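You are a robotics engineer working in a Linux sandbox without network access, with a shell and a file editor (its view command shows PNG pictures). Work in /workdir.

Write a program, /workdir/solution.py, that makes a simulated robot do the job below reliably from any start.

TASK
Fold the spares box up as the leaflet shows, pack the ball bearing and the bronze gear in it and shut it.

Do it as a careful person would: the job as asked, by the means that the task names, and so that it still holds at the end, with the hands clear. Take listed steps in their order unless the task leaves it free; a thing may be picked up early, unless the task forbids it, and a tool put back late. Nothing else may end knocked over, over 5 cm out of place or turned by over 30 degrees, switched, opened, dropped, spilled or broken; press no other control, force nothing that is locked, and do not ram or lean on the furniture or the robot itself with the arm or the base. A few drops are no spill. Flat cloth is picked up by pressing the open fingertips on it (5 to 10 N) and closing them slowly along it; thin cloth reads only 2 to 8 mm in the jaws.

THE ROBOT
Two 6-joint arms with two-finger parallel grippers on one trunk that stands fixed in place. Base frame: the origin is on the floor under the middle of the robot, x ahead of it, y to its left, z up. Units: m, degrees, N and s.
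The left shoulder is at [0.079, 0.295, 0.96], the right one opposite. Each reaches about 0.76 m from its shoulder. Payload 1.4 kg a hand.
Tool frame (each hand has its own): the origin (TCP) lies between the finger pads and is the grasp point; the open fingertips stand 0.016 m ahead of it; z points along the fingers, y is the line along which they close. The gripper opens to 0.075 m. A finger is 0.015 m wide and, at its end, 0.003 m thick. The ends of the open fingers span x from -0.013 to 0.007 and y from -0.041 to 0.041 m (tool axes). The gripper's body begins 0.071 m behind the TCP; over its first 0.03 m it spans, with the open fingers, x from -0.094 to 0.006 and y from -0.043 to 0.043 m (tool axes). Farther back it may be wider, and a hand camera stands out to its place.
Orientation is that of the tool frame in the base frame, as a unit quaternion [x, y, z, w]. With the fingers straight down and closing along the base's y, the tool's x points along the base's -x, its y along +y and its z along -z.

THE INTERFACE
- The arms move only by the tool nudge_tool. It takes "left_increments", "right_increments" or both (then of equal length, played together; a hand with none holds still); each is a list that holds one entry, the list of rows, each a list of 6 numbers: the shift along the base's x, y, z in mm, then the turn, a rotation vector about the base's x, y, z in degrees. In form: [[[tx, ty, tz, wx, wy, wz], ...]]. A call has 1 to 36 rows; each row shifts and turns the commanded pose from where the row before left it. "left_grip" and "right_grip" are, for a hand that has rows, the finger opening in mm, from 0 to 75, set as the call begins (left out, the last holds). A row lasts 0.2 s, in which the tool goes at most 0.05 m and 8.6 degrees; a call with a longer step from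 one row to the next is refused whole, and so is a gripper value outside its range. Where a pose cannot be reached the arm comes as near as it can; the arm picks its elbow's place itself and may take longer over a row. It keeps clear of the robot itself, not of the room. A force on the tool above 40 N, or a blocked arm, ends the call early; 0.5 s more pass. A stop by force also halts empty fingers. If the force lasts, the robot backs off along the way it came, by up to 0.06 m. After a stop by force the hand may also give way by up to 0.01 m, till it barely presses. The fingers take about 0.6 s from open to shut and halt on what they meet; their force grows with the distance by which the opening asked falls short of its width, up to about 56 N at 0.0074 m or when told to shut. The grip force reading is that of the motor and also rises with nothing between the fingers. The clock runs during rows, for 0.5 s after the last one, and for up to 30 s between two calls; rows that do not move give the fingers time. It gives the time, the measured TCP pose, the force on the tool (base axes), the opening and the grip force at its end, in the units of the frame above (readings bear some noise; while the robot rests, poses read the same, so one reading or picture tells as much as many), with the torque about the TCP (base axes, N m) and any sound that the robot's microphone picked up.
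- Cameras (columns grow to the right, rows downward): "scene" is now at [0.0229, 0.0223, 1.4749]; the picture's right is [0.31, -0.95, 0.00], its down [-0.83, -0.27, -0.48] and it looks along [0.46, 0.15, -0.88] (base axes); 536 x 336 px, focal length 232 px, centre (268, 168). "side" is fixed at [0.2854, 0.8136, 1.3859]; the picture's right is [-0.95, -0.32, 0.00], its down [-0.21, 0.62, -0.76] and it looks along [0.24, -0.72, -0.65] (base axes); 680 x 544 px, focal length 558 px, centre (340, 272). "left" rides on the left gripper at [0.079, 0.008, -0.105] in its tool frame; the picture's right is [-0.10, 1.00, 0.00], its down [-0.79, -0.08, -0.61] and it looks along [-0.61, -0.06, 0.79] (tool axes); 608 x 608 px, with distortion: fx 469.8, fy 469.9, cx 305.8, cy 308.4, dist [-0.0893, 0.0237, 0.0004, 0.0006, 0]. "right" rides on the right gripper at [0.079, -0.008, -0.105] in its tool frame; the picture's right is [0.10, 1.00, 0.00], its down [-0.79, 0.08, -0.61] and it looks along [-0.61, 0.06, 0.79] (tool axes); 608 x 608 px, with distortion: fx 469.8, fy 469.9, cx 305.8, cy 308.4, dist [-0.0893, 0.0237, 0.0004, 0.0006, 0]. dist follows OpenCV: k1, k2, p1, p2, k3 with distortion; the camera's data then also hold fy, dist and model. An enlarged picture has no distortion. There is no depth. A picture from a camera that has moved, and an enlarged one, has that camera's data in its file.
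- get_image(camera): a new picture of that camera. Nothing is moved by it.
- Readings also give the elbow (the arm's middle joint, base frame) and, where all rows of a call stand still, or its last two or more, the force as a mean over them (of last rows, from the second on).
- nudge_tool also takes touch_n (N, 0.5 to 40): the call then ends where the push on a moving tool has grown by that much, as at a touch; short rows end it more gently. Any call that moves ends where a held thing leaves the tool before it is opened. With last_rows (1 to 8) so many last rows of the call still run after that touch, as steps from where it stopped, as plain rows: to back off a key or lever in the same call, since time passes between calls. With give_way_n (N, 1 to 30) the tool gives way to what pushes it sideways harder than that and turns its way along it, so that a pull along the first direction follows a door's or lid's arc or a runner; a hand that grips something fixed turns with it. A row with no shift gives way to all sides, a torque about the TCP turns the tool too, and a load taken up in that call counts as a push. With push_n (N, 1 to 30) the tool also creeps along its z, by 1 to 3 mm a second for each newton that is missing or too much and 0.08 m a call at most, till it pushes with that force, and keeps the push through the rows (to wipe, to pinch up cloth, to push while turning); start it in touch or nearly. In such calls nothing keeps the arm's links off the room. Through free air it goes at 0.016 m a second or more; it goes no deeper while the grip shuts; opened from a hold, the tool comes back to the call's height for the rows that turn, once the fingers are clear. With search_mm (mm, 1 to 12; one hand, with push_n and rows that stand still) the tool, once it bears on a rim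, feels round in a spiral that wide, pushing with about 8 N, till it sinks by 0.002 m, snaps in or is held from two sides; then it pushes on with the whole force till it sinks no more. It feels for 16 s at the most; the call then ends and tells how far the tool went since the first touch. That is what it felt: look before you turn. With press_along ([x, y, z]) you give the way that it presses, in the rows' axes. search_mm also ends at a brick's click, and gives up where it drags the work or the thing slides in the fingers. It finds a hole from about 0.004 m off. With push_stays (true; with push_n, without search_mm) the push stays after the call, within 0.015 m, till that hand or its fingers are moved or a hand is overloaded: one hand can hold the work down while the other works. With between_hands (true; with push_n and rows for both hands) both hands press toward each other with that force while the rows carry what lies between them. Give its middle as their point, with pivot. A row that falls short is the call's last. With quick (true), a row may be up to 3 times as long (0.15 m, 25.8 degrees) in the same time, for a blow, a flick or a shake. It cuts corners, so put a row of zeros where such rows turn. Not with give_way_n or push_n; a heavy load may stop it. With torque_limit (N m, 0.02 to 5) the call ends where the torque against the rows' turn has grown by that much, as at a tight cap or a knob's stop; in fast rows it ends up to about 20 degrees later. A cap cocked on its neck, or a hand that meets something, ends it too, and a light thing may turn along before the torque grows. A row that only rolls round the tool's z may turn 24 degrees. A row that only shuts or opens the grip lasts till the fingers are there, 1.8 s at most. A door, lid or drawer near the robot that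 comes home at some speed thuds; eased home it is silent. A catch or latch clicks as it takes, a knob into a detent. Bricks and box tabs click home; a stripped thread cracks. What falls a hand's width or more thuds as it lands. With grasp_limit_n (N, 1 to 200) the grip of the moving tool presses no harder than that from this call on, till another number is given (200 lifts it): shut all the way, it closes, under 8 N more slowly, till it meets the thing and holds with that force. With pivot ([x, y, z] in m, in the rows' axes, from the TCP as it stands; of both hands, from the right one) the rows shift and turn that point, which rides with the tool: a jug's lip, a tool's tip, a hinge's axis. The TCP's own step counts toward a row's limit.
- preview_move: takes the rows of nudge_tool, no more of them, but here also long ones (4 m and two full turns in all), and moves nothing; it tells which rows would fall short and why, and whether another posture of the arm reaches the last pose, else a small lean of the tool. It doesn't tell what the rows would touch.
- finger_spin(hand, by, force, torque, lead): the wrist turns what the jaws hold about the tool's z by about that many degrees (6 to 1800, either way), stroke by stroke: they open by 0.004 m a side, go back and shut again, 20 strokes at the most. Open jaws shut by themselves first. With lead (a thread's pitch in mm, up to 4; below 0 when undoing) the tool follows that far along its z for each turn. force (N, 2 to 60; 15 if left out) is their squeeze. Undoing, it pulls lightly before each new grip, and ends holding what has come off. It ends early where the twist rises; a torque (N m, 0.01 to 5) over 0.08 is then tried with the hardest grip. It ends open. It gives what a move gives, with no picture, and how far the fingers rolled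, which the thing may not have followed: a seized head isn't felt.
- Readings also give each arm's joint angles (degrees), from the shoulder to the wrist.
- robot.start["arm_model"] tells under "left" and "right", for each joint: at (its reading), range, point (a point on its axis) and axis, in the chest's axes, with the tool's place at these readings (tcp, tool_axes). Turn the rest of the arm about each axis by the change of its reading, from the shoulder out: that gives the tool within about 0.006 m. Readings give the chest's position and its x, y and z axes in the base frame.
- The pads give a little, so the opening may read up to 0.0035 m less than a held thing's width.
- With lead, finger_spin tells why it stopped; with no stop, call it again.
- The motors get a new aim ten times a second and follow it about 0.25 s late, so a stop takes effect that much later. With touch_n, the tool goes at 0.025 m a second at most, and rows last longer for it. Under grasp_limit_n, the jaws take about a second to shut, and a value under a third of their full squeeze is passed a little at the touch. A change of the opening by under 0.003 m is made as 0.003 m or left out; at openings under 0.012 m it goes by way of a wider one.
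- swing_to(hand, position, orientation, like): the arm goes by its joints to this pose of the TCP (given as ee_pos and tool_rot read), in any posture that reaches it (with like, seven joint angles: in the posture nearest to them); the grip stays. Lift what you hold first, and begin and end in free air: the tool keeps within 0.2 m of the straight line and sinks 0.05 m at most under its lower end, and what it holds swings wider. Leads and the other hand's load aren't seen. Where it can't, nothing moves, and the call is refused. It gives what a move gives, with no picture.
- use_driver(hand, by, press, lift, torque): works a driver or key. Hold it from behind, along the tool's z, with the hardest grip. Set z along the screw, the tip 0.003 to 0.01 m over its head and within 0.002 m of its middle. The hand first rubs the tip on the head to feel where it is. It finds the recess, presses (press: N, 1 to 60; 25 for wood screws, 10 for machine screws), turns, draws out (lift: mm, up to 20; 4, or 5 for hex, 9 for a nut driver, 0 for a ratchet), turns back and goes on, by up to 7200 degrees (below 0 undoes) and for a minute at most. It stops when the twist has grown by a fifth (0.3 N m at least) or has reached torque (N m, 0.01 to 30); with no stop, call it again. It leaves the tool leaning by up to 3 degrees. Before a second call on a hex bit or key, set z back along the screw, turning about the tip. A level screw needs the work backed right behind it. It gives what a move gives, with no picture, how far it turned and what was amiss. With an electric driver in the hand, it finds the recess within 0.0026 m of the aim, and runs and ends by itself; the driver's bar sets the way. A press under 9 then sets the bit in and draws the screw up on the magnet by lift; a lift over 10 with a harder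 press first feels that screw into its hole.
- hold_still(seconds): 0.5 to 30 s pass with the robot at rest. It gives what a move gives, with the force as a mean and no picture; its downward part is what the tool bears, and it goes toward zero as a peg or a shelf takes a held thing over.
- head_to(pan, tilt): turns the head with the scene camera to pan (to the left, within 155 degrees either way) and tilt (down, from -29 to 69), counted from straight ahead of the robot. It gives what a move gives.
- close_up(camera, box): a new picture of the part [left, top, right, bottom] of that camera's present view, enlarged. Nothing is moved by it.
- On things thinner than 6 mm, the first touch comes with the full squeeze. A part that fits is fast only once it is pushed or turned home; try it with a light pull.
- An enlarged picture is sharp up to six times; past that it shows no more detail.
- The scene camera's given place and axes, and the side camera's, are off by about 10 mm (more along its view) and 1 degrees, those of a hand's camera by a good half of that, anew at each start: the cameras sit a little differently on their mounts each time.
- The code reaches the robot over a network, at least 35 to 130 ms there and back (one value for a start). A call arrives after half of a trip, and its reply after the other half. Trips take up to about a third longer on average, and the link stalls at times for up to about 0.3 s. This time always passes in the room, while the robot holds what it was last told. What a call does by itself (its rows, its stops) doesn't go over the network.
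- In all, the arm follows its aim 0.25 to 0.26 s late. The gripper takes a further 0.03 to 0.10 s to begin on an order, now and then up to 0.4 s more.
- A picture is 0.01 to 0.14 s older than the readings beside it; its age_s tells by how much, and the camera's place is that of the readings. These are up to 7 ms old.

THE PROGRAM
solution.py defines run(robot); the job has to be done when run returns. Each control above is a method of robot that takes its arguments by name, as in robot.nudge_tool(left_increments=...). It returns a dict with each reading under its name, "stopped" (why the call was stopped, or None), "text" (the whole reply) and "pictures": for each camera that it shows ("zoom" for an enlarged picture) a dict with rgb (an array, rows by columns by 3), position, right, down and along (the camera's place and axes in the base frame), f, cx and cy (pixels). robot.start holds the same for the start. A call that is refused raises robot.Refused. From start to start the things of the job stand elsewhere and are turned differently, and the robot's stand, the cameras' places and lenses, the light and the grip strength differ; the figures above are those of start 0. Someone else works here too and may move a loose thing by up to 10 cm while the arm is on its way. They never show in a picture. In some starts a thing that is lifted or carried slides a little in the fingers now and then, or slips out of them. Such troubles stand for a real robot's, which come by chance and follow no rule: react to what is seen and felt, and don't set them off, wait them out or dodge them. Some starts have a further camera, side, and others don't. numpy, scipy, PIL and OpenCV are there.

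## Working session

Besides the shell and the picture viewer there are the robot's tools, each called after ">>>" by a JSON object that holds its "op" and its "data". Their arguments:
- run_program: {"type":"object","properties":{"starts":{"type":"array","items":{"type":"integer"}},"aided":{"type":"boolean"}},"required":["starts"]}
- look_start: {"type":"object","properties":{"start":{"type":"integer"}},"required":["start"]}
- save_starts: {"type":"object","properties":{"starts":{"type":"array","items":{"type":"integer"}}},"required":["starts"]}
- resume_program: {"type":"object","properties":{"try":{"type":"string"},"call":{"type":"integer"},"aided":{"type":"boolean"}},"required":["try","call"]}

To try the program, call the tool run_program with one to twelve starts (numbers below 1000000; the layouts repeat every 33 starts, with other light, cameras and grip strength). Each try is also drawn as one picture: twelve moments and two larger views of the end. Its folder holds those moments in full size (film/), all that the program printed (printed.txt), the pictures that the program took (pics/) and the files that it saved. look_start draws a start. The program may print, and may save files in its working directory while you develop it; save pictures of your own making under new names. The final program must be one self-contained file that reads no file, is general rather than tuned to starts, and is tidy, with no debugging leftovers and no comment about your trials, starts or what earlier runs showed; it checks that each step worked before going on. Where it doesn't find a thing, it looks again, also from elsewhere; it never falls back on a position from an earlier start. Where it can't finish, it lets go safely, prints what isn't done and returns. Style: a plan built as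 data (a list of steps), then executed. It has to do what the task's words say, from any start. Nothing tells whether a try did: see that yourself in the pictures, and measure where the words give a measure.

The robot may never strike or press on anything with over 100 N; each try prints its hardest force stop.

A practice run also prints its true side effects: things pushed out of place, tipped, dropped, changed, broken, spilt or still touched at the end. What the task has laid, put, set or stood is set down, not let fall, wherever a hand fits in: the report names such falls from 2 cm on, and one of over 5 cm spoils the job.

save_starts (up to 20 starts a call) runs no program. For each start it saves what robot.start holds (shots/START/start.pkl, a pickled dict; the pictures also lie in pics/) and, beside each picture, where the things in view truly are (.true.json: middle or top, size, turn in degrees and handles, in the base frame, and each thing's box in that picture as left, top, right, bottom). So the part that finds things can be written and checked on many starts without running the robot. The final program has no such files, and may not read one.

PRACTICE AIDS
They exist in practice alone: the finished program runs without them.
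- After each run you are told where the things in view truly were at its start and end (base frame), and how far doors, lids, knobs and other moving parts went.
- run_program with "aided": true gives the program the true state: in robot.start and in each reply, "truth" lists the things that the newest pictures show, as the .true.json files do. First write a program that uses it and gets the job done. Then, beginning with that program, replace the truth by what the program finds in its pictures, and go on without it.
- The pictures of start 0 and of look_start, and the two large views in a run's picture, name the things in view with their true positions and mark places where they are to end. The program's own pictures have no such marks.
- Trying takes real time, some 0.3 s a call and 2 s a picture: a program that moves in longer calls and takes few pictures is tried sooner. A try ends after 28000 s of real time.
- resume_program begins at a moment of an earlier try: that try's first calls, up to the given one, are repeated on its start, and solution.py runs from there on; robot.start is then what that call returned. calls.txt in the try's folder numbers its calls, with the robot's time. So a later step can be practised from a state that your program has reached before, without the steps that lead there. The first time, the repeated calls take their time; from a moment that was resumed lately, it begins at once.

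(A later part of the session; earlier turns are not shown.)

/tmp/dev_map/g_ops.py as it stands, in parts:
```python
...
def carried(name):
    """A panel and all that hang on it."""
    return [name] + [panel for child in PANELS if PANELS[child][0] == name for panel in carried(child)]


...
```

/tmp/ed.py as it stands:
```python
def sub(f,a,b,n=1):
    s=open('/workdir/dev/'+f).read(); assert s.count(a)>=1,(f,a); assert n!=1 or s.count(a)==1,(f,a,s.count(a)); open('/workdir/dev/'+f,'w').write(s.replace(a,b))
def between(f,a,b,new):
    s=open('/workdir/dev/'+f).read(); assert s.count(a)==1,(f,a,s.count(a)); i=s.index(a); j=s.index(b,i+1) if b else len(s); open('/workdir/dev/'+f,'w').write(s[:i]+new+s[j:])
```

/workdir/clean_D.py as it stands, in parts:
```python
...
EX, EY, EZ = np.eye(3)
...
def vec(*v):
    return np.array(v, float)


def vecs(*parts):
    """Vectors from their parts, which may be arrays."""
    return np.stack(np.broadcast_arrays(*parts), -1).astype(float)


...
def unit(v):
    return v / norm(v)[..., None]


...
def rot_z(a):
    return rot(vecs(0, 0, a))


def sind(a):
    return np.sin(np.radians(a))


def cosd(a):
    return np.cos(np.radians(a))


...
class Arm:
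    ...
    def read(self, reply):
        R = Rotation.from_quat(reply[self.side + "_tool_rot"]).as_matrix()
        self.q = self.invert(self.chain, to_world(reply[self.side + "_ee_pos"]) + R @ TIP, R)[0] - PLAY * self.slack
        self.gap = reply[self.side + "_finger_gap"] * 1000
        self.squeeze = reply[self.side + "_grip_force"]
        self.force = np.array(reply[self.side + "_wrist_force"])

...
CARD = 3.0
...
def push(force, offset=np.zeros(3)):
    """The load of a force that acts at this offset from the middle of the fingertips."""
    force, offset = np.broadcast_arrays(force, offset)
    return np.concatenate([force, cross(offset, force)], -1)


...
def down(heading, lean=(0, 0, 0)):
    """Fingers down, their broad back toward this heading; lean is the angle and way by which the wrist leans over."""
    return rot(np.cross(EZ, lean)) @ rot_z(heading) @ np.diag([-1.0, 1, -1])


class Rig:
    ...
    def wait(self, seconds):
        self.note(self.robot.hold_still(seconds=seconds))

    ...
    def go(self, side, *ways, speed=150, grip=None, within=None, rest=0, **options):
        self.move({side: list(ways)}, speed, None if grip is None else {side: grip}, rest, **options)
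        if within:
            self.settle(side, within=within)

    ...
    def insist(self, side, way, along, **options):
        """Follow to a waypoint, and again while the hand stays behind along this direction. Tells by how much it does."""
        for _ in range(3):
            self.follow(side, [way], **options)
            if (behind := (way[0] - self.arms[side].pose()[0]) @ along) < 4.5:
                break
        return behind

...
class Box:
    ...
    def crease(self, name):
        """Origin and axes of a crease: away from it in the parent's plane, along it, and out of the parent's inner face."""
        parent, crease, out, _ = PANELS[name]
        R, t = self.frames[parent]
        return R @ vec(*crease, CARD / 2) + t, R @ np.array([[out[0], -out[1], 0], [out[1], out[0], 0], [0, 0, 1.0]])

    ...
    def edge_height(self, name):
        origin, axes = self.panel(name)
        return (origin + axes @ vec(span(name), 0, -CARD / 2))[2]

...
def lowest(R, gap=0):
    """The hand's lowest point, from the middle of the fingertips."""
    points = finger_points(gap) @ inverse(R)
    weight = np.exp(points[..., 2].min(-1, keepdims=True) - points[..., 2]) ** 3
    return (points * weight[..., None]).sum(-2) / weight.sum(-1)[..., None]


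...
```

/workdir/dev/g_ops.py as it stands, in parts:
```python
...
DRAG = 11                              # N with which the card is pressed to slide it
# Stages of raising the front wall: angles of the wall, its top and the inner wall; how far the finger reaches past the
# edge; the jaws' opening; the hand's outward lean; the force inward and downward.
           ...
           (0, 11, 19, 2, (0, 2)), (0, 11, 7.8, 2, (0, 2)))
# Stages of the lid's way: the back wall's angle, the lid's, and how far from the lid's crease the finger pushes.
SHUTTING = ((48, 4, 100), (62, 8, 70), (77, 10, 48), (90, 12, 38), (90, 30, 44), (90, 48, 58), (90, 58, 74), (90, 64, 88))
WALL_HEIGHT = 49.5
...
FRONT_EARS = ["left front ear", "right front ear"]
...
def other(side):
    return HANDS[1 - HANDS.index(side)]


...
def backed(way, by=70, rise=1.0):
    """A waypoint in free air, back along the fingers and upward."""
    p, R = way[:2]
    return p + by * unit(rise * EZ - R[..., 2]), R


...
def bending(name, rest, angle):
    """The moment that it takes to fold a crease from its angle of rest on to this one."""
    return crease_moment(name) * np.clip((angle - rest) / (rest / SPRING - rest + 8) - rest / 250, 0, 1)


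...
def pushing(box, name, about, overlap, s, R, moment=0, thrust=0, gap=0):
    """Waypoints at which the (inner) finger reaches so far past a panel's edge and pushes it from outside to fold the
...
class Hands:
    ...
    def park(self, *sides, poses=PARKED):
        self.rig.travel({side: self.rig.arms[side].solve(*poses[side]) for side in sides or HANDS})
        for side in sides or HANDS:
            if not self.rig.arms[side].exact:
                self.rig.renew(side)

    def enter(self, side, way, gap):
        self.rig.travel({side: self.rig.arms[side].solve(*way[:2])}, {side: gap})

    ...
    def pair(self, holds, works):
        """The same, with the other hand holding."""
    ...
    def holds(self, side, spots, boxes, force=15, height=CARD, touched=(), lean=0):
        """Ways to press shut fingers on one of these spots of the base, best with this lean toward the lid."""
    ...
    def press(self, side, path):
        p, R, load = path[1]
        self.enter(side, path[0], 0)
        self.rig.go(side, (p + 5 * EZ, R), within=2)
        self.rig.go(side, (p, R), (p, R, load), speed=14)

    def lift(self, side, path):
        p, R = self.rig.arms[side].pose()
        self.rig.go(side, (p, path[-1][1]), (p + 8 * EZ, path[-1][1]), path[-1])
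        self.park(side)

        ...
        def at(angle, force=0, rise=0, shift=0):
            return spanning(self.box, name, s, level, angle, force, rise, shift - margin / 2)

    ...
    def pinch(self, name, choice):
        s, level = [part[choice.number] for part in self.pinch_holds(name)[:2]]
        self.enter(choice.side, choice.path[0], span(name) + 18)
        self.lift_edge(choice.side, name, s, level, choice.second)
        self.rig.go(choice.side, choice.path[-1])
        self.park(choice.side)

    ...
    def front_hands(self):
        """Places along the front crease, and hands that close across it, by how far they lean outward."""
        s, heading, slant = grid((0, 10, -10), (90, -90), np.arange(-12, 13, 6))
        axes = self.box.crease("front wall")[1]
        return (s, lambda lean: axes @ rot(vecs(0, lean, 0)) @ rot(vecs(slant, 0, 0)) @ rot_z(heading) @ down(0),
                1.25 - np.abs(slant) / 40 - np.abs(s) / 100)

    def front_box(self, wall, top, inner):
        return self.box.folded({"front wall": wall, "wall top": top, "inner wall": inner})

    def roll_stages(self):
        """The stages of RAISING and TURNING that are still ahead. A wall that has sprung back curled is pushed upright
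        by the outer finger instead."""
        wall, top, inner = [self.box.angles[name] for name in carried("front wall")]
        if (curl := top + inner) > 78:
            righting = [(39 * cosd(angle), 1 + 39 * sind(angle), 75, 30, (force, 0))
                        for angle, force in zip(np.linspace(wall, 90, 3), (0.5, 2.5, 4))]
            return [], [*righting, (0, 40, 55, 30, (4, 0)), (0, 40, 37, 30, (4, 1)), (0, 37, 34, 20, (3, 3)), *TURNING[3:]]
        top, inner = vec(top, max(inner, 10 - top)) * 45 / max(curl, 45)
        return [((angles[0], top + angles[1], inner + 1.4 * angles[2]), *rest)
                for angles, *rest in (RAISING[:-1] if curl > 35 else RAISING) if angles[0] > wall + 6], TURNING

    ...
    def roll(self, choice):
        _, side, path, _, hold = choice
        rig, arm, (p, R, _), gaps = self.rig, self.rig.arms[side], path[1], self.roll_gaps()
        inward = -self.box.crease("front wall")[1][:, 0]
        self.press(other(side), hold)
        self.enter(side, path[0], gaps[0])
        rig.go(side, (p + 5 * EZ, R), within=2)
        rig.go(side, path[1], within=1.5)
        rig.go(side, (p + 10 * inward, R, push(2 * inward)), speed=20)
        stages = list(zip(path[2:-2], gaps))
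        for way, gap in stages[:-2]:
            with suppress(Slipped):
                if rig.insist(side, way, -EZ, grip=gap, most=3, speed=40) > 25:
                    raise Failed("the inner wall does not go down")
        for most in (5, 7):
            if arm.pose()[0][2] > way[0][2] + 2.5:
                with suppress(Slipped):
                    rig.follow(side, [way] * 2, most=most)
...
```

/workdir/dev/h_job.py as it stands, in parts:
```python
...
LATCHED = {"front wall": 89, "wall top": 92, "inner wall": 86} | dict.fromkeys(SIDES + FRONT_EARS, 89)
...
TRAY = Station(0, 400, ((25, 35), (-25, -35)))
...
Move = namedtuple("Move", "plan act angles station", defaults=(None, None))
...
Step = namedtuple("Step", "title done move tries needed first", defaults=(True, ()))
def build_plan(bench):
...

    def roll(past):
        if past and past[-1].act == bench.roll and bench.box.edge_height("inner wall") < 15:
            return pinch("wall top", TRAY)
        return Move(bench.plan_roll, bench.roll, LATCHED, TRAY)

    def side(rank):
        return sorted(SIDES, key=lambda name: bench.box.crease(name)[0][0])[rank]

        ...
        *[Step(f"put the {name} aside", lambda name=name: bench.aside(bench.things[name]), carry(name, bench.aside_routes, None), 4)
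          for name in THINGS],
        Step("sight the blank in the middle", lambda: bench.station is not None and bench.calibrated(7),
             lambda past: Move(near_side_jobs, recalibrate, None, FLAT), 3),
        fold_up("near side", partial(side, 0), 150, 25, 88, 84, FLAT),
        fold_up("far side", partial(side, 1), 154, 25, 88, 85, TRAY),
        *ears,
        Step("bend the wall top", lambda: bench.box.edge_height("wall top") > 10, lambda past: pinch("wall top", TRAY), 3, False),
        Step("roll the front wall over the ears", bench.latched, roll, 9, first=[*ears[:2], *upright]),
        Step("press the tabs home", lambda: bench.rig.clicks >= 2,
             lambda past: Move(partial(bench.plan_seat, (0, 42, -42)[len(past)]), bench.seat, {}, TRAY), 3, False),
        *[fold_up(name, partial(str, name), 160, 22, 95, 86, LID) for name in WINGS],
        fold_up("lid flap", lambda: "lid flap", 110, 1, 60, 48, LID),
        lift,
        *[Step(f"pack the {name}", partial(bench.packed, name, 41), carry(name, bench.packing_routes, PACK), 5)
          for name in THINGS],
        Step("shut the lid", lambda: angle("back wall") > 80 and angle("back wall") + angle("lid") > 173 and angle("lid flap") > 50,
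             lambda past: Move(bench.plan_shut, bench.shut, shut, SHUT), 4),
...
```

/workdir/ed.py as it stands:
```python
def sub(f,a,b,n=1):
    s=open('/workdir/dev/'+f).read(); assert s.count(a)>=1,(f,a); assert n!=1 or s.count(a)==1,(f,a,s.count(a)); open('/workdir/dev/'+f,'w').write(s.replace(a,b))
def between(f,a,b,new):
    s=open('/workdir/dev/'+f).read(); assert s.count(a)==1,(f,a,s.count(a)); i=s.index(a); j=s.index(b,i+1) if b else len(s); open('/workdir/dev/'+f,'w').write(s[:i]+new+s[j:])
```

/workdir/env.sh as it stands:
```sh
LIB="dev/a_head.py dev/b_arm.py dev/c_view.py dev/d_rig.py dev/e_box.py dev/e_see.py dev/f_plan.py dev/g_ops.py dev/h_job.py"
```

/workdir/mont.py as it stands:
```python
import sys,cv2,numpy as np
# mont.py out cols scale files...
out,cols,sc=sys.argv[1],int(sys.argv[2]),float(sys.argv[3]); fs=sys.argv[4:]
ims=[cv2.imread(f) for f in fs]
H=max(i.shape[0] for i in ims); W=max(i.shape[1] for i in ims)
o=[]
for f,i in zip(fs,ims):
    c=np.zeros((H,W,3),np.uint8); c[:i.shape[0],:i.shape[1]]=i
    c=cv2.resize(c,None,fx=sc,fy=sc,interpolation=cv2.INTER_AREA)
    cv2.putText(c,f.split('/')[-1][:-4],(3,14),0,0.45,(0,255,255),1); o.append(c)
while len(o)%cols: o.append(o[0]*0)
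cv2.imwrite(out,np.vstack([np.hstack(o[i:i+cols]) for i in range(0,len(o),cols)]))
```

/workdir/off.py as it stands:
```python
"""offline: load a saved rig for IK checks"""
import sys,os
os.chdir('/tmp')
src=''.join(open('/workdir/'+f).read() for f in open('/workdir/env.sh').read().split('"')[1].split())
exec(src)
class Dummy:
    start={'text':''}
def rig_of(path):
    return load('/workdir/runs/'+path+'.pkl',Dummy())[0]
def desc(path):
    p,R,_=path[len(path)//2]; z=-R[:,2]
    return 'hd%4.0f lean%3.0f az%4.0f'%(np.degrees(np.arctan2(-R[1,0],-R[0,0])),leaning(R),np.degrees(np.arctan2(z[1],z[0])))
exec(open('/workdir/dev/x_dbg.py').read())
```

```bash
cd /workdir; f(){ awk '/> roll/{p=1} /== fold the right lid/{p=0} p' runs/096_start$1/log.txt | sed 's/ r\[[^]]*\]//; s/ RS [0-9]* LS [0-9]*//; s/^ *//; s/  */ /g; s/\[ /[/g' | cut -c1-130; }; echo '### 22'; f 22; python3 mont.py /tmp/m.png 4 0.62 runs/096_start20/f05{05,09,11,15,21,35,40,44,77,83,91,95}.jpg
```

```text
### 22
584 1331 w1498 > roll 0.86 R hd 15 lean 20 az -59 | hd-108 lean 24 az 120
f0592 s R p[5. -179. 9.6] e[0. -0.6 1.1] F[-1. 3. -4.] g0.0 s42 RFE 90 LFE 98 FW 0 TOP 5 IW -1
f0595 s R p[4.9 -178.3 2.9] e[-0.1 0. -0.6] F[-1. 2. -1.] g0.0 s42 RFE 90 LFE 98 FW 0 TOP 5 IW -1
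f0598 f R p[5.5 -164.4 32. ] e[-1. -2.3 1.5] F[0. 4. 3.] g0.0 s42 RFE 90 LFE 98 FW 9 TOP 15 IW 6
f0600 f R p[6.1 -155. 47.2] e[0.5 -3.7 2.3] F[-0. 3. 0.] g0.0 s42 RFE 90 LFE 98 FW 14 TOP 21 IW 11
f0602 f R p[5.4 -132.6 61.4] e[0.8 0.5 2. ] F[-0. 2. 1.] g0.0 s41 RFE 90 LFE 98 FW 14 TOP 50 IW 14
f0604 f R p[5.2 -115.2 65.5] e[2. 3.2 0.2] F[-1. 1. 2.] g19.8 s0 RFE 90 LFE 98 FW 25 TOP 71 IW 12
f0606 f R p[7.6 -95.7 62.4] e[1.2 11.3 -2.7] F[-0. 1. -1.] g41.8 s0 RFE 90 LFE 98 FW 6 TOP 34 IW -1
f0608 f R p[6.3 -82.6 60.1] e[-0.3 3.4 -2.7] F[-0. 2. -1.] g41.8 s0 RFE 90 LFE 98 FW 6 TOP 34 IW -1
f0610 f R p[6. -88. 46.6] e[-4. -2.3 -6.4] F[0. 0. -0.] g47.9 s0 RFE 90 LFE 98 FW 6 TOP 34 IW -1
f0612 f R p[8.3 -83. 38.3] e[-1.7 -2.3 -5.7] F[-1. 2. -3.] g47.9 s0 RFE 90 LFE 98 FW 6 TOP 34 IW -1
f0614 f R p[11.3 -64.8 36.8] e[1.3 1.3 -4.1] F[-1. 1. -3.] g41.8 s0 RFE 90 LFE 98 FW 6 TOP 34 IW -1
f0616 f R p[9.7 -65.5 27.5] e[-0.3 -3.6 -8.2] F[-1. -0. -0.] g35.8 s0 RFE 90 LFE 98 FW 6 TOP 34 IW -1
f0618 f R p[9.5 -67.8 22.4] e[-0.5 -5.7 -7.6] F[-1. -1. 1.] g31.9 s0 RFE 90 LFE 98 FW 6 TOP 34 IW -1
f0620 f R p[11. -66. 15.4] e[1. -1.9 -7.5] F[-1. -1. -1.] g27.7 s0 RFE 90 LFE 98 FW 6 TOP 34 IW -1
f0622 f R p[10.4 -68.7 11. ] e[0.4 -3.7 -5.6] F[-0. -0. -3.] g27.7 s0 RFE 90 LFE 98 FW 6 TOP 34 IW -1
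f0624 f R p[8.2 -68. 7. ] e[-1.8 -3. -4.4] F[-0. -0. -0.] g27.7 s0 RFE 90 LFE 98 FW 6 TOP 34 IW -1
f0626 f R p[10.3 -68.4 6.7] e[0.3 0.1 -4.6] F[1. -1. 0.] g18.7 s0 RFE 90 LFE 98 FW 6 TOP 34 IW -1
f0628 f R p[9. -76.1 7.7] e[-1. -2. -3.5] F[1. -1. 2.] g7.6 s0 RFE 88 LFE 98 FW 6 TOP 34 IW -1
f0630 f R p[8.9 -76.4 8. ] e[-1.1 -2.3 -3.2] F[1. -1. 3.] g7.6 s0 RFE 88 LFE 98 FW 6 TOP 34 IW -1
f0639 s R p[9.6 -73.9 54.3] e[-0.4 -0. -0.8] F[2. -1. 6.] g0.0 s42 RFE 87 LFE 98 FW 5 TOP 34 IW -1
645 1418 w1609 box (370 45 13) d(6.2 10.7 1.6) RS 90/89? LS 90/92 RBE 96/95 LBE 97/96 RFE 86/86? LFE 99/98 FW 3/5 TOP 33/34 ag 0.6
645 1418 w1610 > roll 0.86 R hd 15 lean 20 az -59 | hd-108 lean 24 az 120
f0653 s R p[5. -172.3 23.3] e[-0.3 -0.8 -0.3] F[-1. 3. -5.] g0.0 s42 RFE 86 LFE 98 FW 5 TOP 34 IW -1
f0655 s R p[5.4 -171.7 18.6] e[0.2 -0.3 0.1] F[-1. 1. -4.] g0.0 s43 RFE 86 LFE 98 FW 5 TOP 34 IW -1
f0658 f R p[3.9 -126.4 54.7] e[-1.7 7.2 0.7] F[0. 1. 3.] g0.0 s43 RFE 86 LFE 98 FW 23 TOP 53 IW 4
f0660 f R p[5.6 -118.3 61.8] e[0.2 -3.3 -1.6] F[0. 1. 2.] g0.0 s42 RFE 86 LFE 98 FW 26 TOP 59 IW 5
f0662 f R p[7.7 -107.5 66.7] e[1.2 -2. 1.7] F[-1. 2. -2.] g19.8 s0 RFE 86 LFE 98 FW 37 TOP 70 IW 8
f0664 f R p[7.8 -99.5 62.1] e[1.2 -3.6 0.6] F[-1. 5. -5.] g41.8 s0 RFE 86 LFE 98 FW 45 TOP 81 IW 9
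f0666 f R p[7.1 -75.9 55.2] e[0.6 1.3 -0.5] F[-0. 4. -2.] g41.9 s1 RFE 86 LFE 98 FW 45 TOP 85 IW 5
f0668 f R p[6.7 -90.3 47. ] e[-3.3 -4.6 -6. ] F[0. 3. -1.] g48.2 s1 RFE 86 LFE 98 FW 29 TOP 65 IW 3
f0670 f R p[7.4 -90.9 42.4] e[-2.6 -10.1 -1.6] F[-1. 7. -8.] g48.4 s2 RFE 86 LFE 98 FW 25 TOP 75 IW 3
f0672 f R p[7.6 -79.2 41.4] e[-2.4 -13.1 0.5] F[-1. 8. -8.] g42.8 s2 RFE 88 LFE 98 FW 34 TOP 114 IW 4
f0674 f R p[7.2 -79.8 37. ] e[-2.8 -17.9 1.2] F[-1. 7. -10.] g36.4 s3 RFE 94 LFE 98 FW 34 TOP 118 IW 3
f0676 f R p[5. -84. 27.7] e[-5. -21.9 -2.2] F[-0. 6. -10.] g32.6 s2 RFE 91 LFE 99 FW 17 TOP 126 IW 4
f0678 f R p[4.7 -84. 27.5] e[-5.3 -19.9 4.6] F[-0. 5. -12.] g27.5 s0 RFE 90 LFE 99 FW 16 TOP 128 IW 4
f0680 f R p[4.7 -84. 27.4] e[-5.3 -20. 4.4] F[-0. 6. -12.] g27.5 s0 RFE 90 LFE 99 FW 16 TOP 128 IW 4
f0682 f R p[4.5 -84.2 27. ] e[-5.5 -19.2 10.3] F[-0. 5. -16.] g27.4 s0 RFE 90 LFE 99 FW 16 TOP 128 IW 4
f0684 f R p[4.7 -83.9 27. ] e[-5.3 -18.8 10.3] F[-0. 5. -17.] g27.5 s0 RFE 90 LFE 99 FW 16 TOP 128 IW 4
f0686 f R p[4.7 -83.7 26.9] e[-5.3 -18.7 10.2] F[-0. 5. -18.] g27.5 s0 RFE 90 LFE 99 FW 16 TOP 128 IW 4
f0688 f R p[4.5 -83.5 26.7] e[-5.5 -18.5 15.3] F[-0. 5. -17.] g27.4 s0 RFE 90 LFE 99 FW 16 TOP 128 IW 4
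f0690 f R p[4.7 -83.5 26.6] e[-5.3 -18.5 15.2] F[-0. 5. -18.] g27.4 s0 RFE 90 LFE 99 FW 16 TOP 127 IW 4
f0692 f R p[4.7 -83.5 26.5] e[-5.3 -18.5 15. ] F[-0. 5. -17.] g27.4 s0 RFE 90 LFE 99 FW 16 TOP 127 IW 4
f0695 f R p[4.6 -82.8 26.4] e[-5.4 -17.8 14.9] F[0. 6. -20.] g27.5 s0 RFE 90 LFE 99 FW 16 TOP 127 IW 4
f0698 f R p[4.9 -82.1 25.9] e[-5.1 -17.1 14.5] F[-0. 8. -25.] g27.5 s1 RFE 91 LFE 99 FW 16 TOP 127 IW 4
f0700 f R p[3.5 -82.8 28. ] e[-6.5 -14.3 16.6] F[1. 2. -6.] g19.3 s4 RFE 90 LFE 99 FW 12 TOP 133 IW 4
f0702 f R p[3.9 -89. 28.5] e[-6.1 -14.9 17.3] F[1. 4. -10.] g10.4 s28 RFE 88 LFE 99 FW -0 TOP 133 IW 0
f0704 f R p[3.9 -89. 28.6] e[-6.1 -14.9 17.4] F[1. 4. -10.] g10.4 s28 RFE 88 LFE 99 FW -0 TOP 132 IW 0
## STOPPED stopped in row 14 (right hand): the held thing left the tool; the commanded pose is now the measured one
f0716 s R p[11.5 -86.7 54.1] e[1.5 -0.3 -1. ] F[0. -3. 1.] g0.0 s42 RFE 88 LFE 99 FW 15 TOP 78 IW 1
724 1524 w1755 box (370 46 13) d(5.9 11.0 1.5) RS 88/87? LS 90/91 RBE 96/95 LBE 97/96 RFE 90/90? LFE 100/99 FW 9/9 TOP 42/78! IW 4
724 1524 w1757 place 0.98 (400 -35 -25) 1s
724 1524 w1757 > slide 1.28 L hd-102 lean 0 az 168 
735 1552 w1781 box (400 -33 -26) d(8.3 12.3 1.2) RS 88/87 LS 89/90 RBE 97/95? LBE 100/96 RFE 89/90 LFE 97/99 FW 9/9 TOP 43/78! IW 
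735 1552 w1781 > roll 0.82 R hd -24 lean 13 az -89 | hd -0 lean 12 az 90
f0743 s R p[10.2 -100.1 31.3] e[0.2 -0.1 0.4] F[-1. 5. -8.] g74.5 s0 RFE 90 LFE 99 FW 9 TOP 78 IW 1
f0745 s R p[10.8 -99.7 26. ] e[0.8 0.3 0.1] F[-1. 5. -8.] g74.5 s0 RFE 90 LFE 99 FW 9 TOP 78 IW 1
f0748 f R p[11.8 -84.7 25. ] e[1.8 -0.7 -0.9] F[-1. 3. -4.] g74.7 s0 RFE 90 LFE 99 FW 13 TOP 78 IW 1
f0750 f R p[11.2 -72. 47.2] e[1.2 -1.1 -2.2] F[-0. 2. 1.] g74.9 s1 RFE 90 LFE 99 FW 45 TOP 78 IW 1
f0752 f R p[10.2 -44.9 58.9] e[0.2 0.6 0.2] F[-1. 5. -2.] g75.1 s1 RFE 94 LFE 99 FW 89 TOP 76 IW 1
f0754 f R p[9.7 -50.8 56. ] e[-0.3 3.4 2.3] F[1. 2. 4.] g55.3 s1 RFE 97 LFE 99 FW 91 TOP 76 IW 1
f0756 f R p[10.8 -57.9 52.1] e[0.8 4.1 2.8] F[1. 2. 3.] g37.4 s1 RFE 96 LFE 99 FW 91 TOP 76 IW 1
f0758 f R p[10.6 -58.5 43.8] e[0.6 3.5 1. ] F[-1. 2. -5.] g34.4 s0 RFE 95 LFE 99 FW 90 TOP 88 IW 2
f0760 f R p[10.8 -59.6 37. ] e[0.8 2.3 1.2] F[-1. 1. -9.] g34.4 s0 RFE 94 LFE 98 FW 90 TOP 96 IW 8
f0762 f R p[10.6 -59.6 35.3] e[0.6 2.5 5.3] F[-1. 0. -13.] g32.2 s4 RFE 92 LFE 97 FW 90 TOP 95 IW 17
f0764 f R p[10.3 -61.4 29.6] e[0.3 0.7 -0.3] F[-1. -0. -13.] g31.7 s1 RFE 92 LFE 93 FW 90 TOP 98 IW 32
f0766 f R p[9.6 -65.3 11.5] e[-0.4 -1.3 -11.5] F[-0. -2. -6.] g28.3 s1 RFE 91 LFE 92 FW 90 TOP 99 IW 56
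f0768 f R p[9.7 -65.3 11.2] e[-0.3 -0.3 -5.4] F[-0. -3. -4.] g25.6 s1 RFE 90 LFE 91 FW 90 TOP 98 IW 58
f0770 f R p[9.8 -65.4 11.6] e[-0.2 -0.3 0.1] F[-0. -3. -4.] g25.4 s1 RFE 90 LFE 91 FW 90 TOP 98 IW 58
f0772 f R p[10.6 -65.8 12.7] e[0.6 2.7 1.4] F[1. -0. -0.] g20.2 s15 RFE 90 LFE 90 FW 88 TOP 88 IW 75
f0774 f R p[10.7 -71.4 13.6] e[0.7 2.7 2.4] F[1. -0. -2.] g9.2 s26 RFE 90 LFE 90 FW 90 TOP 73 IW 107
f0776 f R p[10.8 -71.5 13.4] e[0.8 2.6 2.3] F[1. -0. -2.] g9.2 s26 RFE 90 LFE 90 FW 90 TOP 73 IW 107
## heard: click, click
f0781 s R p[10.3 -68.4 55. ] e[0.3 0.5 -0.1] F[-0. 1. -2.] g0.0 s41 RFE 90 LFE 90 FW 89 TOP 83 IW 96
787 1625 w1880 box (402 -31 -25) d(8.2 12.1 1.0) RBE 97/95? LBE 100/96 ag 0.61 1.7s
```

View /tmp/m.png

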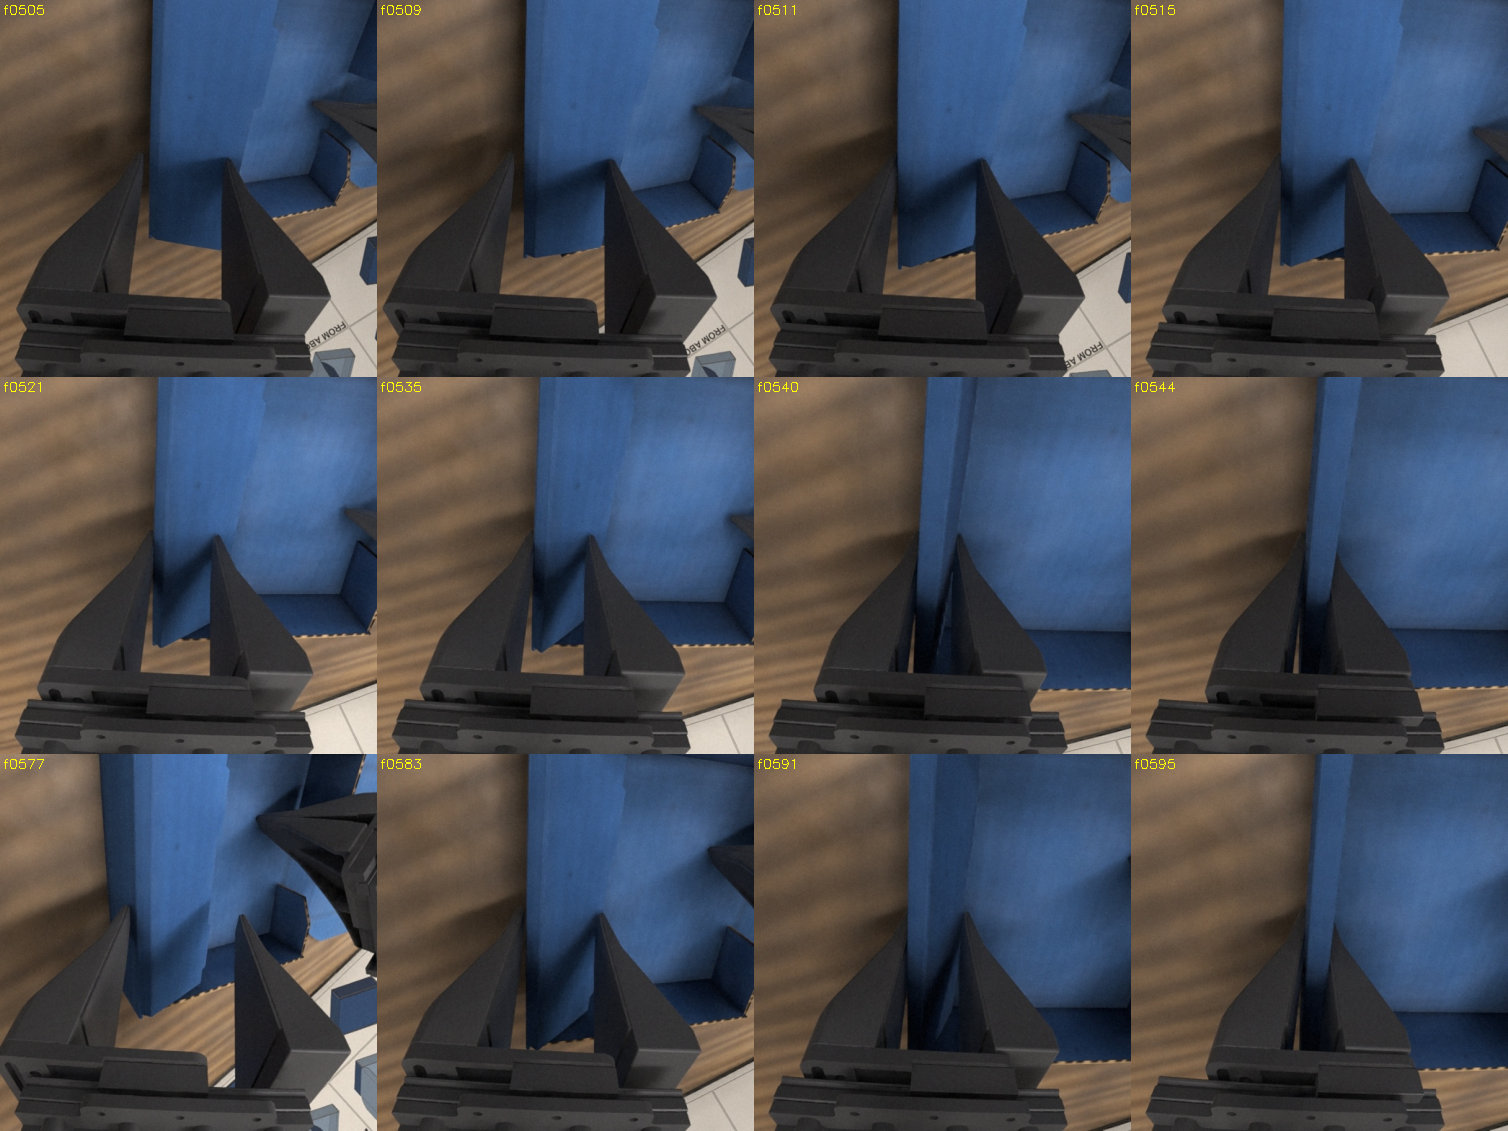

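```bash
cd /workdir; grep -E "g(8|9)\.[0-9] s" runs/096_start20/log.txt | sed 's/ r\[[^]]*\]//; s/ RS.*FW/ FW/; s/  */ /g' | awk 'NR%2==0' | cut -c1-120
python3 - <<'E'
exec(open('/workdir/ed.py').read())
between('g_ops.py','# Stages of raising the front wall','# Stages of the lid','''# Stages of pushing the front panels by their edge: the angles of the wall, its top and the inner wall; how far the finger
# reaches past the edge; the hand's outward lean; the force inward and downward. The first pass breaks the creases in. The
# second folds the wall top far over, after which the inner wall's own spring drives its tabs down into the slots.
RAISING = (((9, 18, 15), 9, 22, (2.8, -1)), ((21, 19, 16), 12, 20, (2.8, -0.5)), ((36, 20, 17), 15, 17, (2.3, 0)),
           ((54, 20, 17), 19, 15, (2.2, 0)))
CURLING = (((12, 48, 15), 16, 18, (3.5, 0)), ((12, 72, 16), 17, 15, (5, 2)), ((8, 100, 17), 14, 12, (4, 4.5)),
           ((4, 126, 18), 14, 12, (2, 6)))
# Stages of turning the inner wall down: the outer fingertip, out from the front wall and up; the jaws' opening, lean and
# force. The jaws shut only when they are down near the tabs.
TURNING = ((0, 40, 55, 30, (4, 0)), (0, 40, 37, 30, (4, 1)), (0, 37, 34, 20, (3, 3)), (1.5, 32, 36, 12, (2, 7)),
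           (0, 28, 32, 7, (1, 8)), (0, 22, 28, 4, (0.5, 8)), (0, 17, 26, 3, (0, 7)), (0, 12.5, 26, 2, (0, 5)),
           (0, 12.5, 19, 2, (0, 1)), (0, 12.5, 7.8, 2, (0, 1)))
''')
between('g_ops.py','    def roll_stages','        stages = list(zip(path[2:-2], gaps))','''    def front_curl(self):
        return self.box.angles["wall top"] + self.box.angles["inner wall"]

    def curl_stages(self):
        """The first pass for panels that are still nearly flat, else the stages of the second that are still ahead."""
        wall, curl = self.box.angles["front wall"], self.front_curl()
        if wall + curl < 27:
            return RAISING
        raised = 0.7 * max(wall - 6, 0) * vec(1, -1, 0)
        return [(angles + raised, *rest) for angles, *rest in CURLING if sum(angles) > min(wall + curl + 10, 140)]

    def front_curls(self, side):
        """Ways to push the inner wall's edge up and over with the shut fingers, and to let it come back."""
        s, hand, merit = self.front_hands()
        outward, boxes, ways = self.box.crease("front wall")[1][:, 0], [], []
        for angles, overlap, lean, (inward, downward) in self.curl_stages():
            boxes.append(self.front_box(*angles))
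            p, R, _ = pushing(boxes[-1], "inner wall", "front wall", overlap, s, hand(lean))[0]
            ways.append((p, R, push(-inward * outward - downward * EZ)))
        overlap, R = min(14, self.box.at("inner wall", 0, -170, 0)[2] - 2), ways[0][1]
        p = pushing(self.box, "inner wall", "front wall", overlap, s, R)[0][0] + max(overlap - 2, 7) * outward
        ways = [backed((p, R)), (p, R)] + ways + [(p + 20 * EZ, R), backed((p, R))]
        return self.ways(side, ways, 0, [self.box] * 2 + boxes + [self.box] * 2, carried("front wall") + FRONT_EARS, merit=merit)

    def plan_front(self, works):
        spots = [(x, y) for x in (0, 30, -30) for y in (30, 50)]
        return self.pair(lambda side: self.holds(side, spots, [self.box], lean=20), works)

    def meet_front(self, choice, gap):
        """Hold the base down with one hand, and bring the other against the front panels from outside."""
        _, side, path, _, hold = choice
        (p, R, _), inward = path[1], -self.box.crease("front wall")[1][:, 0]
        self.press(other(side), hold)
        self.enter(side, path[0], gap)
        self.rig.go(side, (p + 5 * EZ, R), within=2)
        self.rig.go(side, path[1], within=1.5)
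        self.rig.go(side, (p + 10 * inward, R, push(2 * inward)), speed=20)

    def curl(self, choice):
        _, side, path, _, hold = choice
        self.meet_front(choice, 0)
        for last, way in zip(path[1:], path[2:-2]):
            self.rig.insist(side, way, unit(way[0] - last[0]), most=3, speed=40)
        self.rig.wait(8)
        self.rig.arms[side].trim = np.zeros(6)
        self.rig.go(side, *path[-2:], speed=90)
        self.park(side)
        self.lift(other(side), hold)

    def roll_stages(self):
        """The outer finger pushes the curled wall upright, and then the inner one turns the inner wall down."""
        wall = self.box.angles["front wall"]
        return [(39 * cosd(angle), 1 + 39 * sind(angle), 75, 30,
                 (force * sind(angle) + 2.5 * cosd(2 * wall) * cosd(angle), -0.7 * force * cosd(angle)))
                for angle in np.linspace(wall, 90, 4) for force in [bending("front wall", wall, angle) / 50]] + list(TURNING)

    def front_rolls(self, side):
        """Ways to push the front wall up, turn the inner wall over the ears, shut the jaws on both and press on their top."""
        s, hand, merit = self.front_hands()
        (origin, axes), gaps, boxes, ways = self.box.crease("front wall"), [], [], []
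        for out, high, gap, lean, (inward, downward) in self.roll_stages():
            gaps.append(gap)
            boxes.append(self.front_box(90, 65, np.interp(high, (28, 44), (110, 15))))
            middle = vecs(out + CARD / 2 - gap / 2 * cosd(lean), s, high - CARD / 2 + gap / 2 * sind(lean))
            ways.append((origin + middle @ axes.T, hand(lean), push(-inward * axes[:, 0] - downward * EZ)))
        first, (p, R, _) = (ways[0][0] + 18 * axes[:, 0], ways[0][1]), ways[-1]
        corner = lowest(R)
        top = p - (p + corner)[:, 2:] * EZ + WALL_HEIGHT * EZ, R, push(-20 * EZ, corner)
        return self.ways(side, [backed(first), first] + ways + [top, backed(top, 40)], gaps[:1] * 2 + gaps + [0, 0],
                         [self.box] * 2 + boxes + boxes[-1:] * 2, carried("front wall") + FRONT_EARS, merit=merit)

    def roll(self, choice):
        _, side, path, _, hold = choice
        rig, arm, gaps = self.rig, self.rig.arms[side], [stage[2] for stage in self.roll_stages()]
        inward = -self.box.crease("front wall")[1][:, 0]
        self.meet_front(choice, gaps[0])
''')
between('h_job.py','    def roll(past):','    def side(rank)','''    def curl(past):
        if past and past[-1].act == bench.curl and bench.box.edge_height("inner wall") < 15:
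            return pinch("wall top", TRAY)
        angles = {"front wall": 8, "wall top": 30 if bench.curl_stages() is RAISING else 68, "inner wall": 10}
        return Move(partial(bench.plan_front, bench.front_curls), bench.curl, angles, TRAY)

''')
sub('h_job.py','''        Step("roll the front wall over the ears", bench.latched, roll, 9, first=[*ears[:2], *upright]),
''','''        Step("curl the wall top over", lambda: bench.front_curl() >= 70, curl, 8, False),
        Step("roll the front wall over the ears", bench.latched,
             lambda past: Move(partial(bench.plan_front, bench.front_rolls), bench.roll, LATCHED, TRAY), 9, first=[*ears[:2], *upright]),
''')
E
grep -n "gap=" dev/g_ops.py | head; grep -n "def pushing" -A26 dev/g_ops.py | grep -n "gap"
cat > /tmp/c.py <<'E'
import os; os.environ['OMP_NUM_THREADS']='1'; os.environ['OPENBLAS_NUM_THREADS']='1'
exec(open('/workdir/off.py').read())
B,_=rig_of(sys.argv[1]); B.rig.robot=None; box=B.box
for ang,w in (((0,8,0),'front_curls'),((5,35,5),'front_curls'),((14,22,18),'front_curls'),((3,72,6),'front_rolls')):
    B.box=box; B.box=B.front_box(*ang); t=time.time(); c=B.plan_front(getattr(B,w)); print(ang,w,'%.2f'%c.score,c.side,desc(c.path),'%.1fs'%(time.time()-t))
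    Rb=rot_z(B.box.yaw); print('   ',[(((p-B.box.centre)@Rb)[1:].round().tolist(),(l[:3]@Rb)[1:].round(1).tolist()) for p,R,l in c.path[:9]])
E
ls runs/096_start20/k04* runs/096_start23/k08*; (python3 /tmp/c.py 096_start20/k0484 > /tmp/c1.txt &  python3 /tmp/c.py 096_start23/k0825 > /tmp/c2.txt; wait); cat /tmp/c1.txt /tmp/c2.txt
```

```text
 f0544 f R p[ 10.2 -73.3 5.3] e[ 0.2 0.8 -5.8] F[ 0. -2. 9.] g9.2 s15 FW 90 TOP 70 IW 110
 f0597 f R p[ 11.5 -73.9 7.9] e[ 1.5 0.3 -3.3] F[ 0. -1. 3.] g9.0 s26 FW 90 TOP 65 IW 115
 f0648 f R p[ 0.8 -73.5 8.5] e[ 0.8 0.6 -2.7] F[ 1. -0. 1.] g8.8 s33 FW 90 TOP 63 IW 117
 f0699 f R p[ 11.2 -73.2 8.6] e[ 1.2 0.9 -2.5] F[ 0. -1. 2.] g8.8 s26 FW 90 TOP 62 IW 117
 f0753 f R p[ 1.1 -73.8 10.1] e[ 1.1 0.3 -1. ] F[ 0. 1. -1.] g8.8 s32 FW 90 TOP 63 IW 116
 f0806 f R p[ -9.8 -73.7 9.6] e[ 0.2 0.4 -1.5] F[-0. -0. 1.] g8.8 s25 FW 90 TOP 62 IW 117
 f0859 f R p[ -7.9 -74. 10.1] e[ 2.1 0.1 -1. ] F[ 0. 0. -1.] g8.8 s27 FW 90 TOP 65 IW 115
 f0933 f R p[ 10.2 -72.2 7.6] e[ 0.2 1.9 -3.5] F[ 1. -1. 0.] g9.0 s25 FW 90 TOP 62 IW 118
 f0982 f R p[ -0.2 -73.1 8.9] e[-0.2 1. -2.3] F[ 0. -0. 1.] g8.8 s29 FW 90 TOP 62 IW 118
104:def pushing(box, name, about, overlap, s, R, moment=0, thrust=0, gap=0):
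1:104:def pushing(box, name, about, overlap, s, R, moment=0, thrust=0, gap=0):
10:113-    if gap:
11:114-        points[:, 1] = np.minimum(points[:, 1], 0) - gap / 2
runs/096_start20/k0400.pkl
runs/096_start20/k0457.pkl
runs/096_start20/k0484.pkl
runs/096_start23/k0808.pkl
runs/096_start23/k0825.pkl
runs/096_start23/k0897.pkl
(0, 8, 0) front_curls 1.17 right hd -25 lean 17 az-115 0.5s
    [([-193.0, 72.0], [0.0, 0.0]), ([-179.0, 3.0], [0.0, 0.0]), ([-162.0, 31.0], [2.8, 1.0]), ([-151.0, 45.0], [2.8, 0.5]), ([-133.0, 59.0], [2.3, 0.0]), ([-108.0, 68.0], [2.2, 0.0]), ([-179.0, 23.0], [0.0, 0.0]), ([-193.0, 72.0], [0.0, 0.0])]
(5, 35, 5) front_curls 1.17 right hd -25 lean 12 az-115 0.4s
    [([-183.0, 94.0], [0.0, 0.0]), ([-172.0, 25.0], [0.0, 0.0]), ([-139.0, 42.0], [3.5, 0.0]), ([-120.0, 44.0], [5.0, -2.0]), ([-105.0, 40.0], [4.0, -4.5]), ([-93.0, 28.0], [2.0, -6.0]), ([-172.0, 45.0], [0.0, 0.0]), ([-183.0, 94.0], [0.0, 0.0])]
(14, 22, 18) front_curls 1.17 right hd -25 lean 12 az-115 0.3s
    [([-177.0, 105.0], [0.0, 0.0]), ([-166.0, 36.0], [0.0, 0.0]), ([-138.0, 46.0], [3.5, 0.0]), ([-119.0, 48.0], [5.0, -2.0]), ([-104.0, 45.0], [4.0, -4.5]), ([-92.0, 32.0], [2.0, -6.0]), ([-166.0, 56.0], [0.0, 0.0]), ([-177.0, 105.0], [0.0, 0.0])]
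(3, 72, 6) front_rolls 1.02 right hd -24 lean 13 az -88 0.3s
    [([-121.0, 89.0], [0.0, 0.0]), ([-102.0, 22.0], [0.0, 0.0]), ([-84.0, 22.0], [2.5, 0.0]), ([-79.0, 40.0], [4.4, 2.6]), ([-64.0, 54.0], [5.0, 1.5]), ([-46.0, 59.0], [4.4, 0.0]), ([-54.0, 54.0], [4.0, 0.0]), ([-62.0, 49.0], [4.0, -1.0]), ([-62.0, 43.0], [3.0, -3.0])]
(0, 8, 0) front_curls 1.16 right hd  26 lean 17 az -64 0.5s
    [([-193.0, 72.0], [0.0, 0.0]), ([-179.0, 3.0], [0.0, 0.0]), ([-162.0, 31.0], [2.8, 1.0]), ([-151.0, 45.0], [2.8, 0.5]), ([-133.0, 59.0], [2.3, 0.0]), ([-108.0, 68.0], [2.2, 0.0]), ([-179.0, 23.0], [0.0, 0.0]), ([-193.0, 72.0], [0.0, 0.0])]
(5, 35, 5) front_curls 1.12 right hd  24 lean 13 az -91 0.4s
    [([-183.0, 95.0], [0.0, 0.0]), ([-172.0, 26.0], [0.0, 0.0]), ([-139.0, 42.0], [3.5, 0.0]), ([-121.0, 45.0], [5.0, -2.0]), ([-105.0, 41.0], [4.0, -4.5]), ([-93.0, 29.0], [2.0, -6.0]), ([-172.0, 46.0], [0.0, 0.0]), ([-183.0, 95.0], [0.0, 0.0])]
(14, 22, 18) front_curls 1.12 right hd  24 lean 13 az -91 0.3s
    [([-177.0, 106.0], [0.0, 0.0]), ([-166.0, 37.0], [0.0, 0.0]), ([-138.0, 47.0], [3.5, 0.0]), ([-120.0, 49.0], [5.0, -2.0]), ([-104.0, 45.0], [4.0, -4.5]), ([-92.0, 33.0], [2.0, -6.0]), ([-166.0, 57.0], [0.0, 0.0]), ([-177.0, 106.0], [0.0, 0.0])]
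(3, 72, 6) front_rolls 0.54 right hd  26 lean 12 az -64 0.3s
    [([-121.0, 89.0], [0.0, 0.0]), ([-102.0, 22.0], [0.0, 0.0]), ([-84.0, 22.0], [2.5, 0.0]), ([-79.0, 40.0], [4.4, 2.6]), ([-64.0, 54.0], [5.0, 1.5]), ([-46.0, 59.0], [4.4, 0.0]), ([-54.0, 54.0], [4.0, 0.0]), ([-62.0, 49.0], [4.0, -1.0]), ([-62.0, 43.0], [3.0, -3.0])]
```

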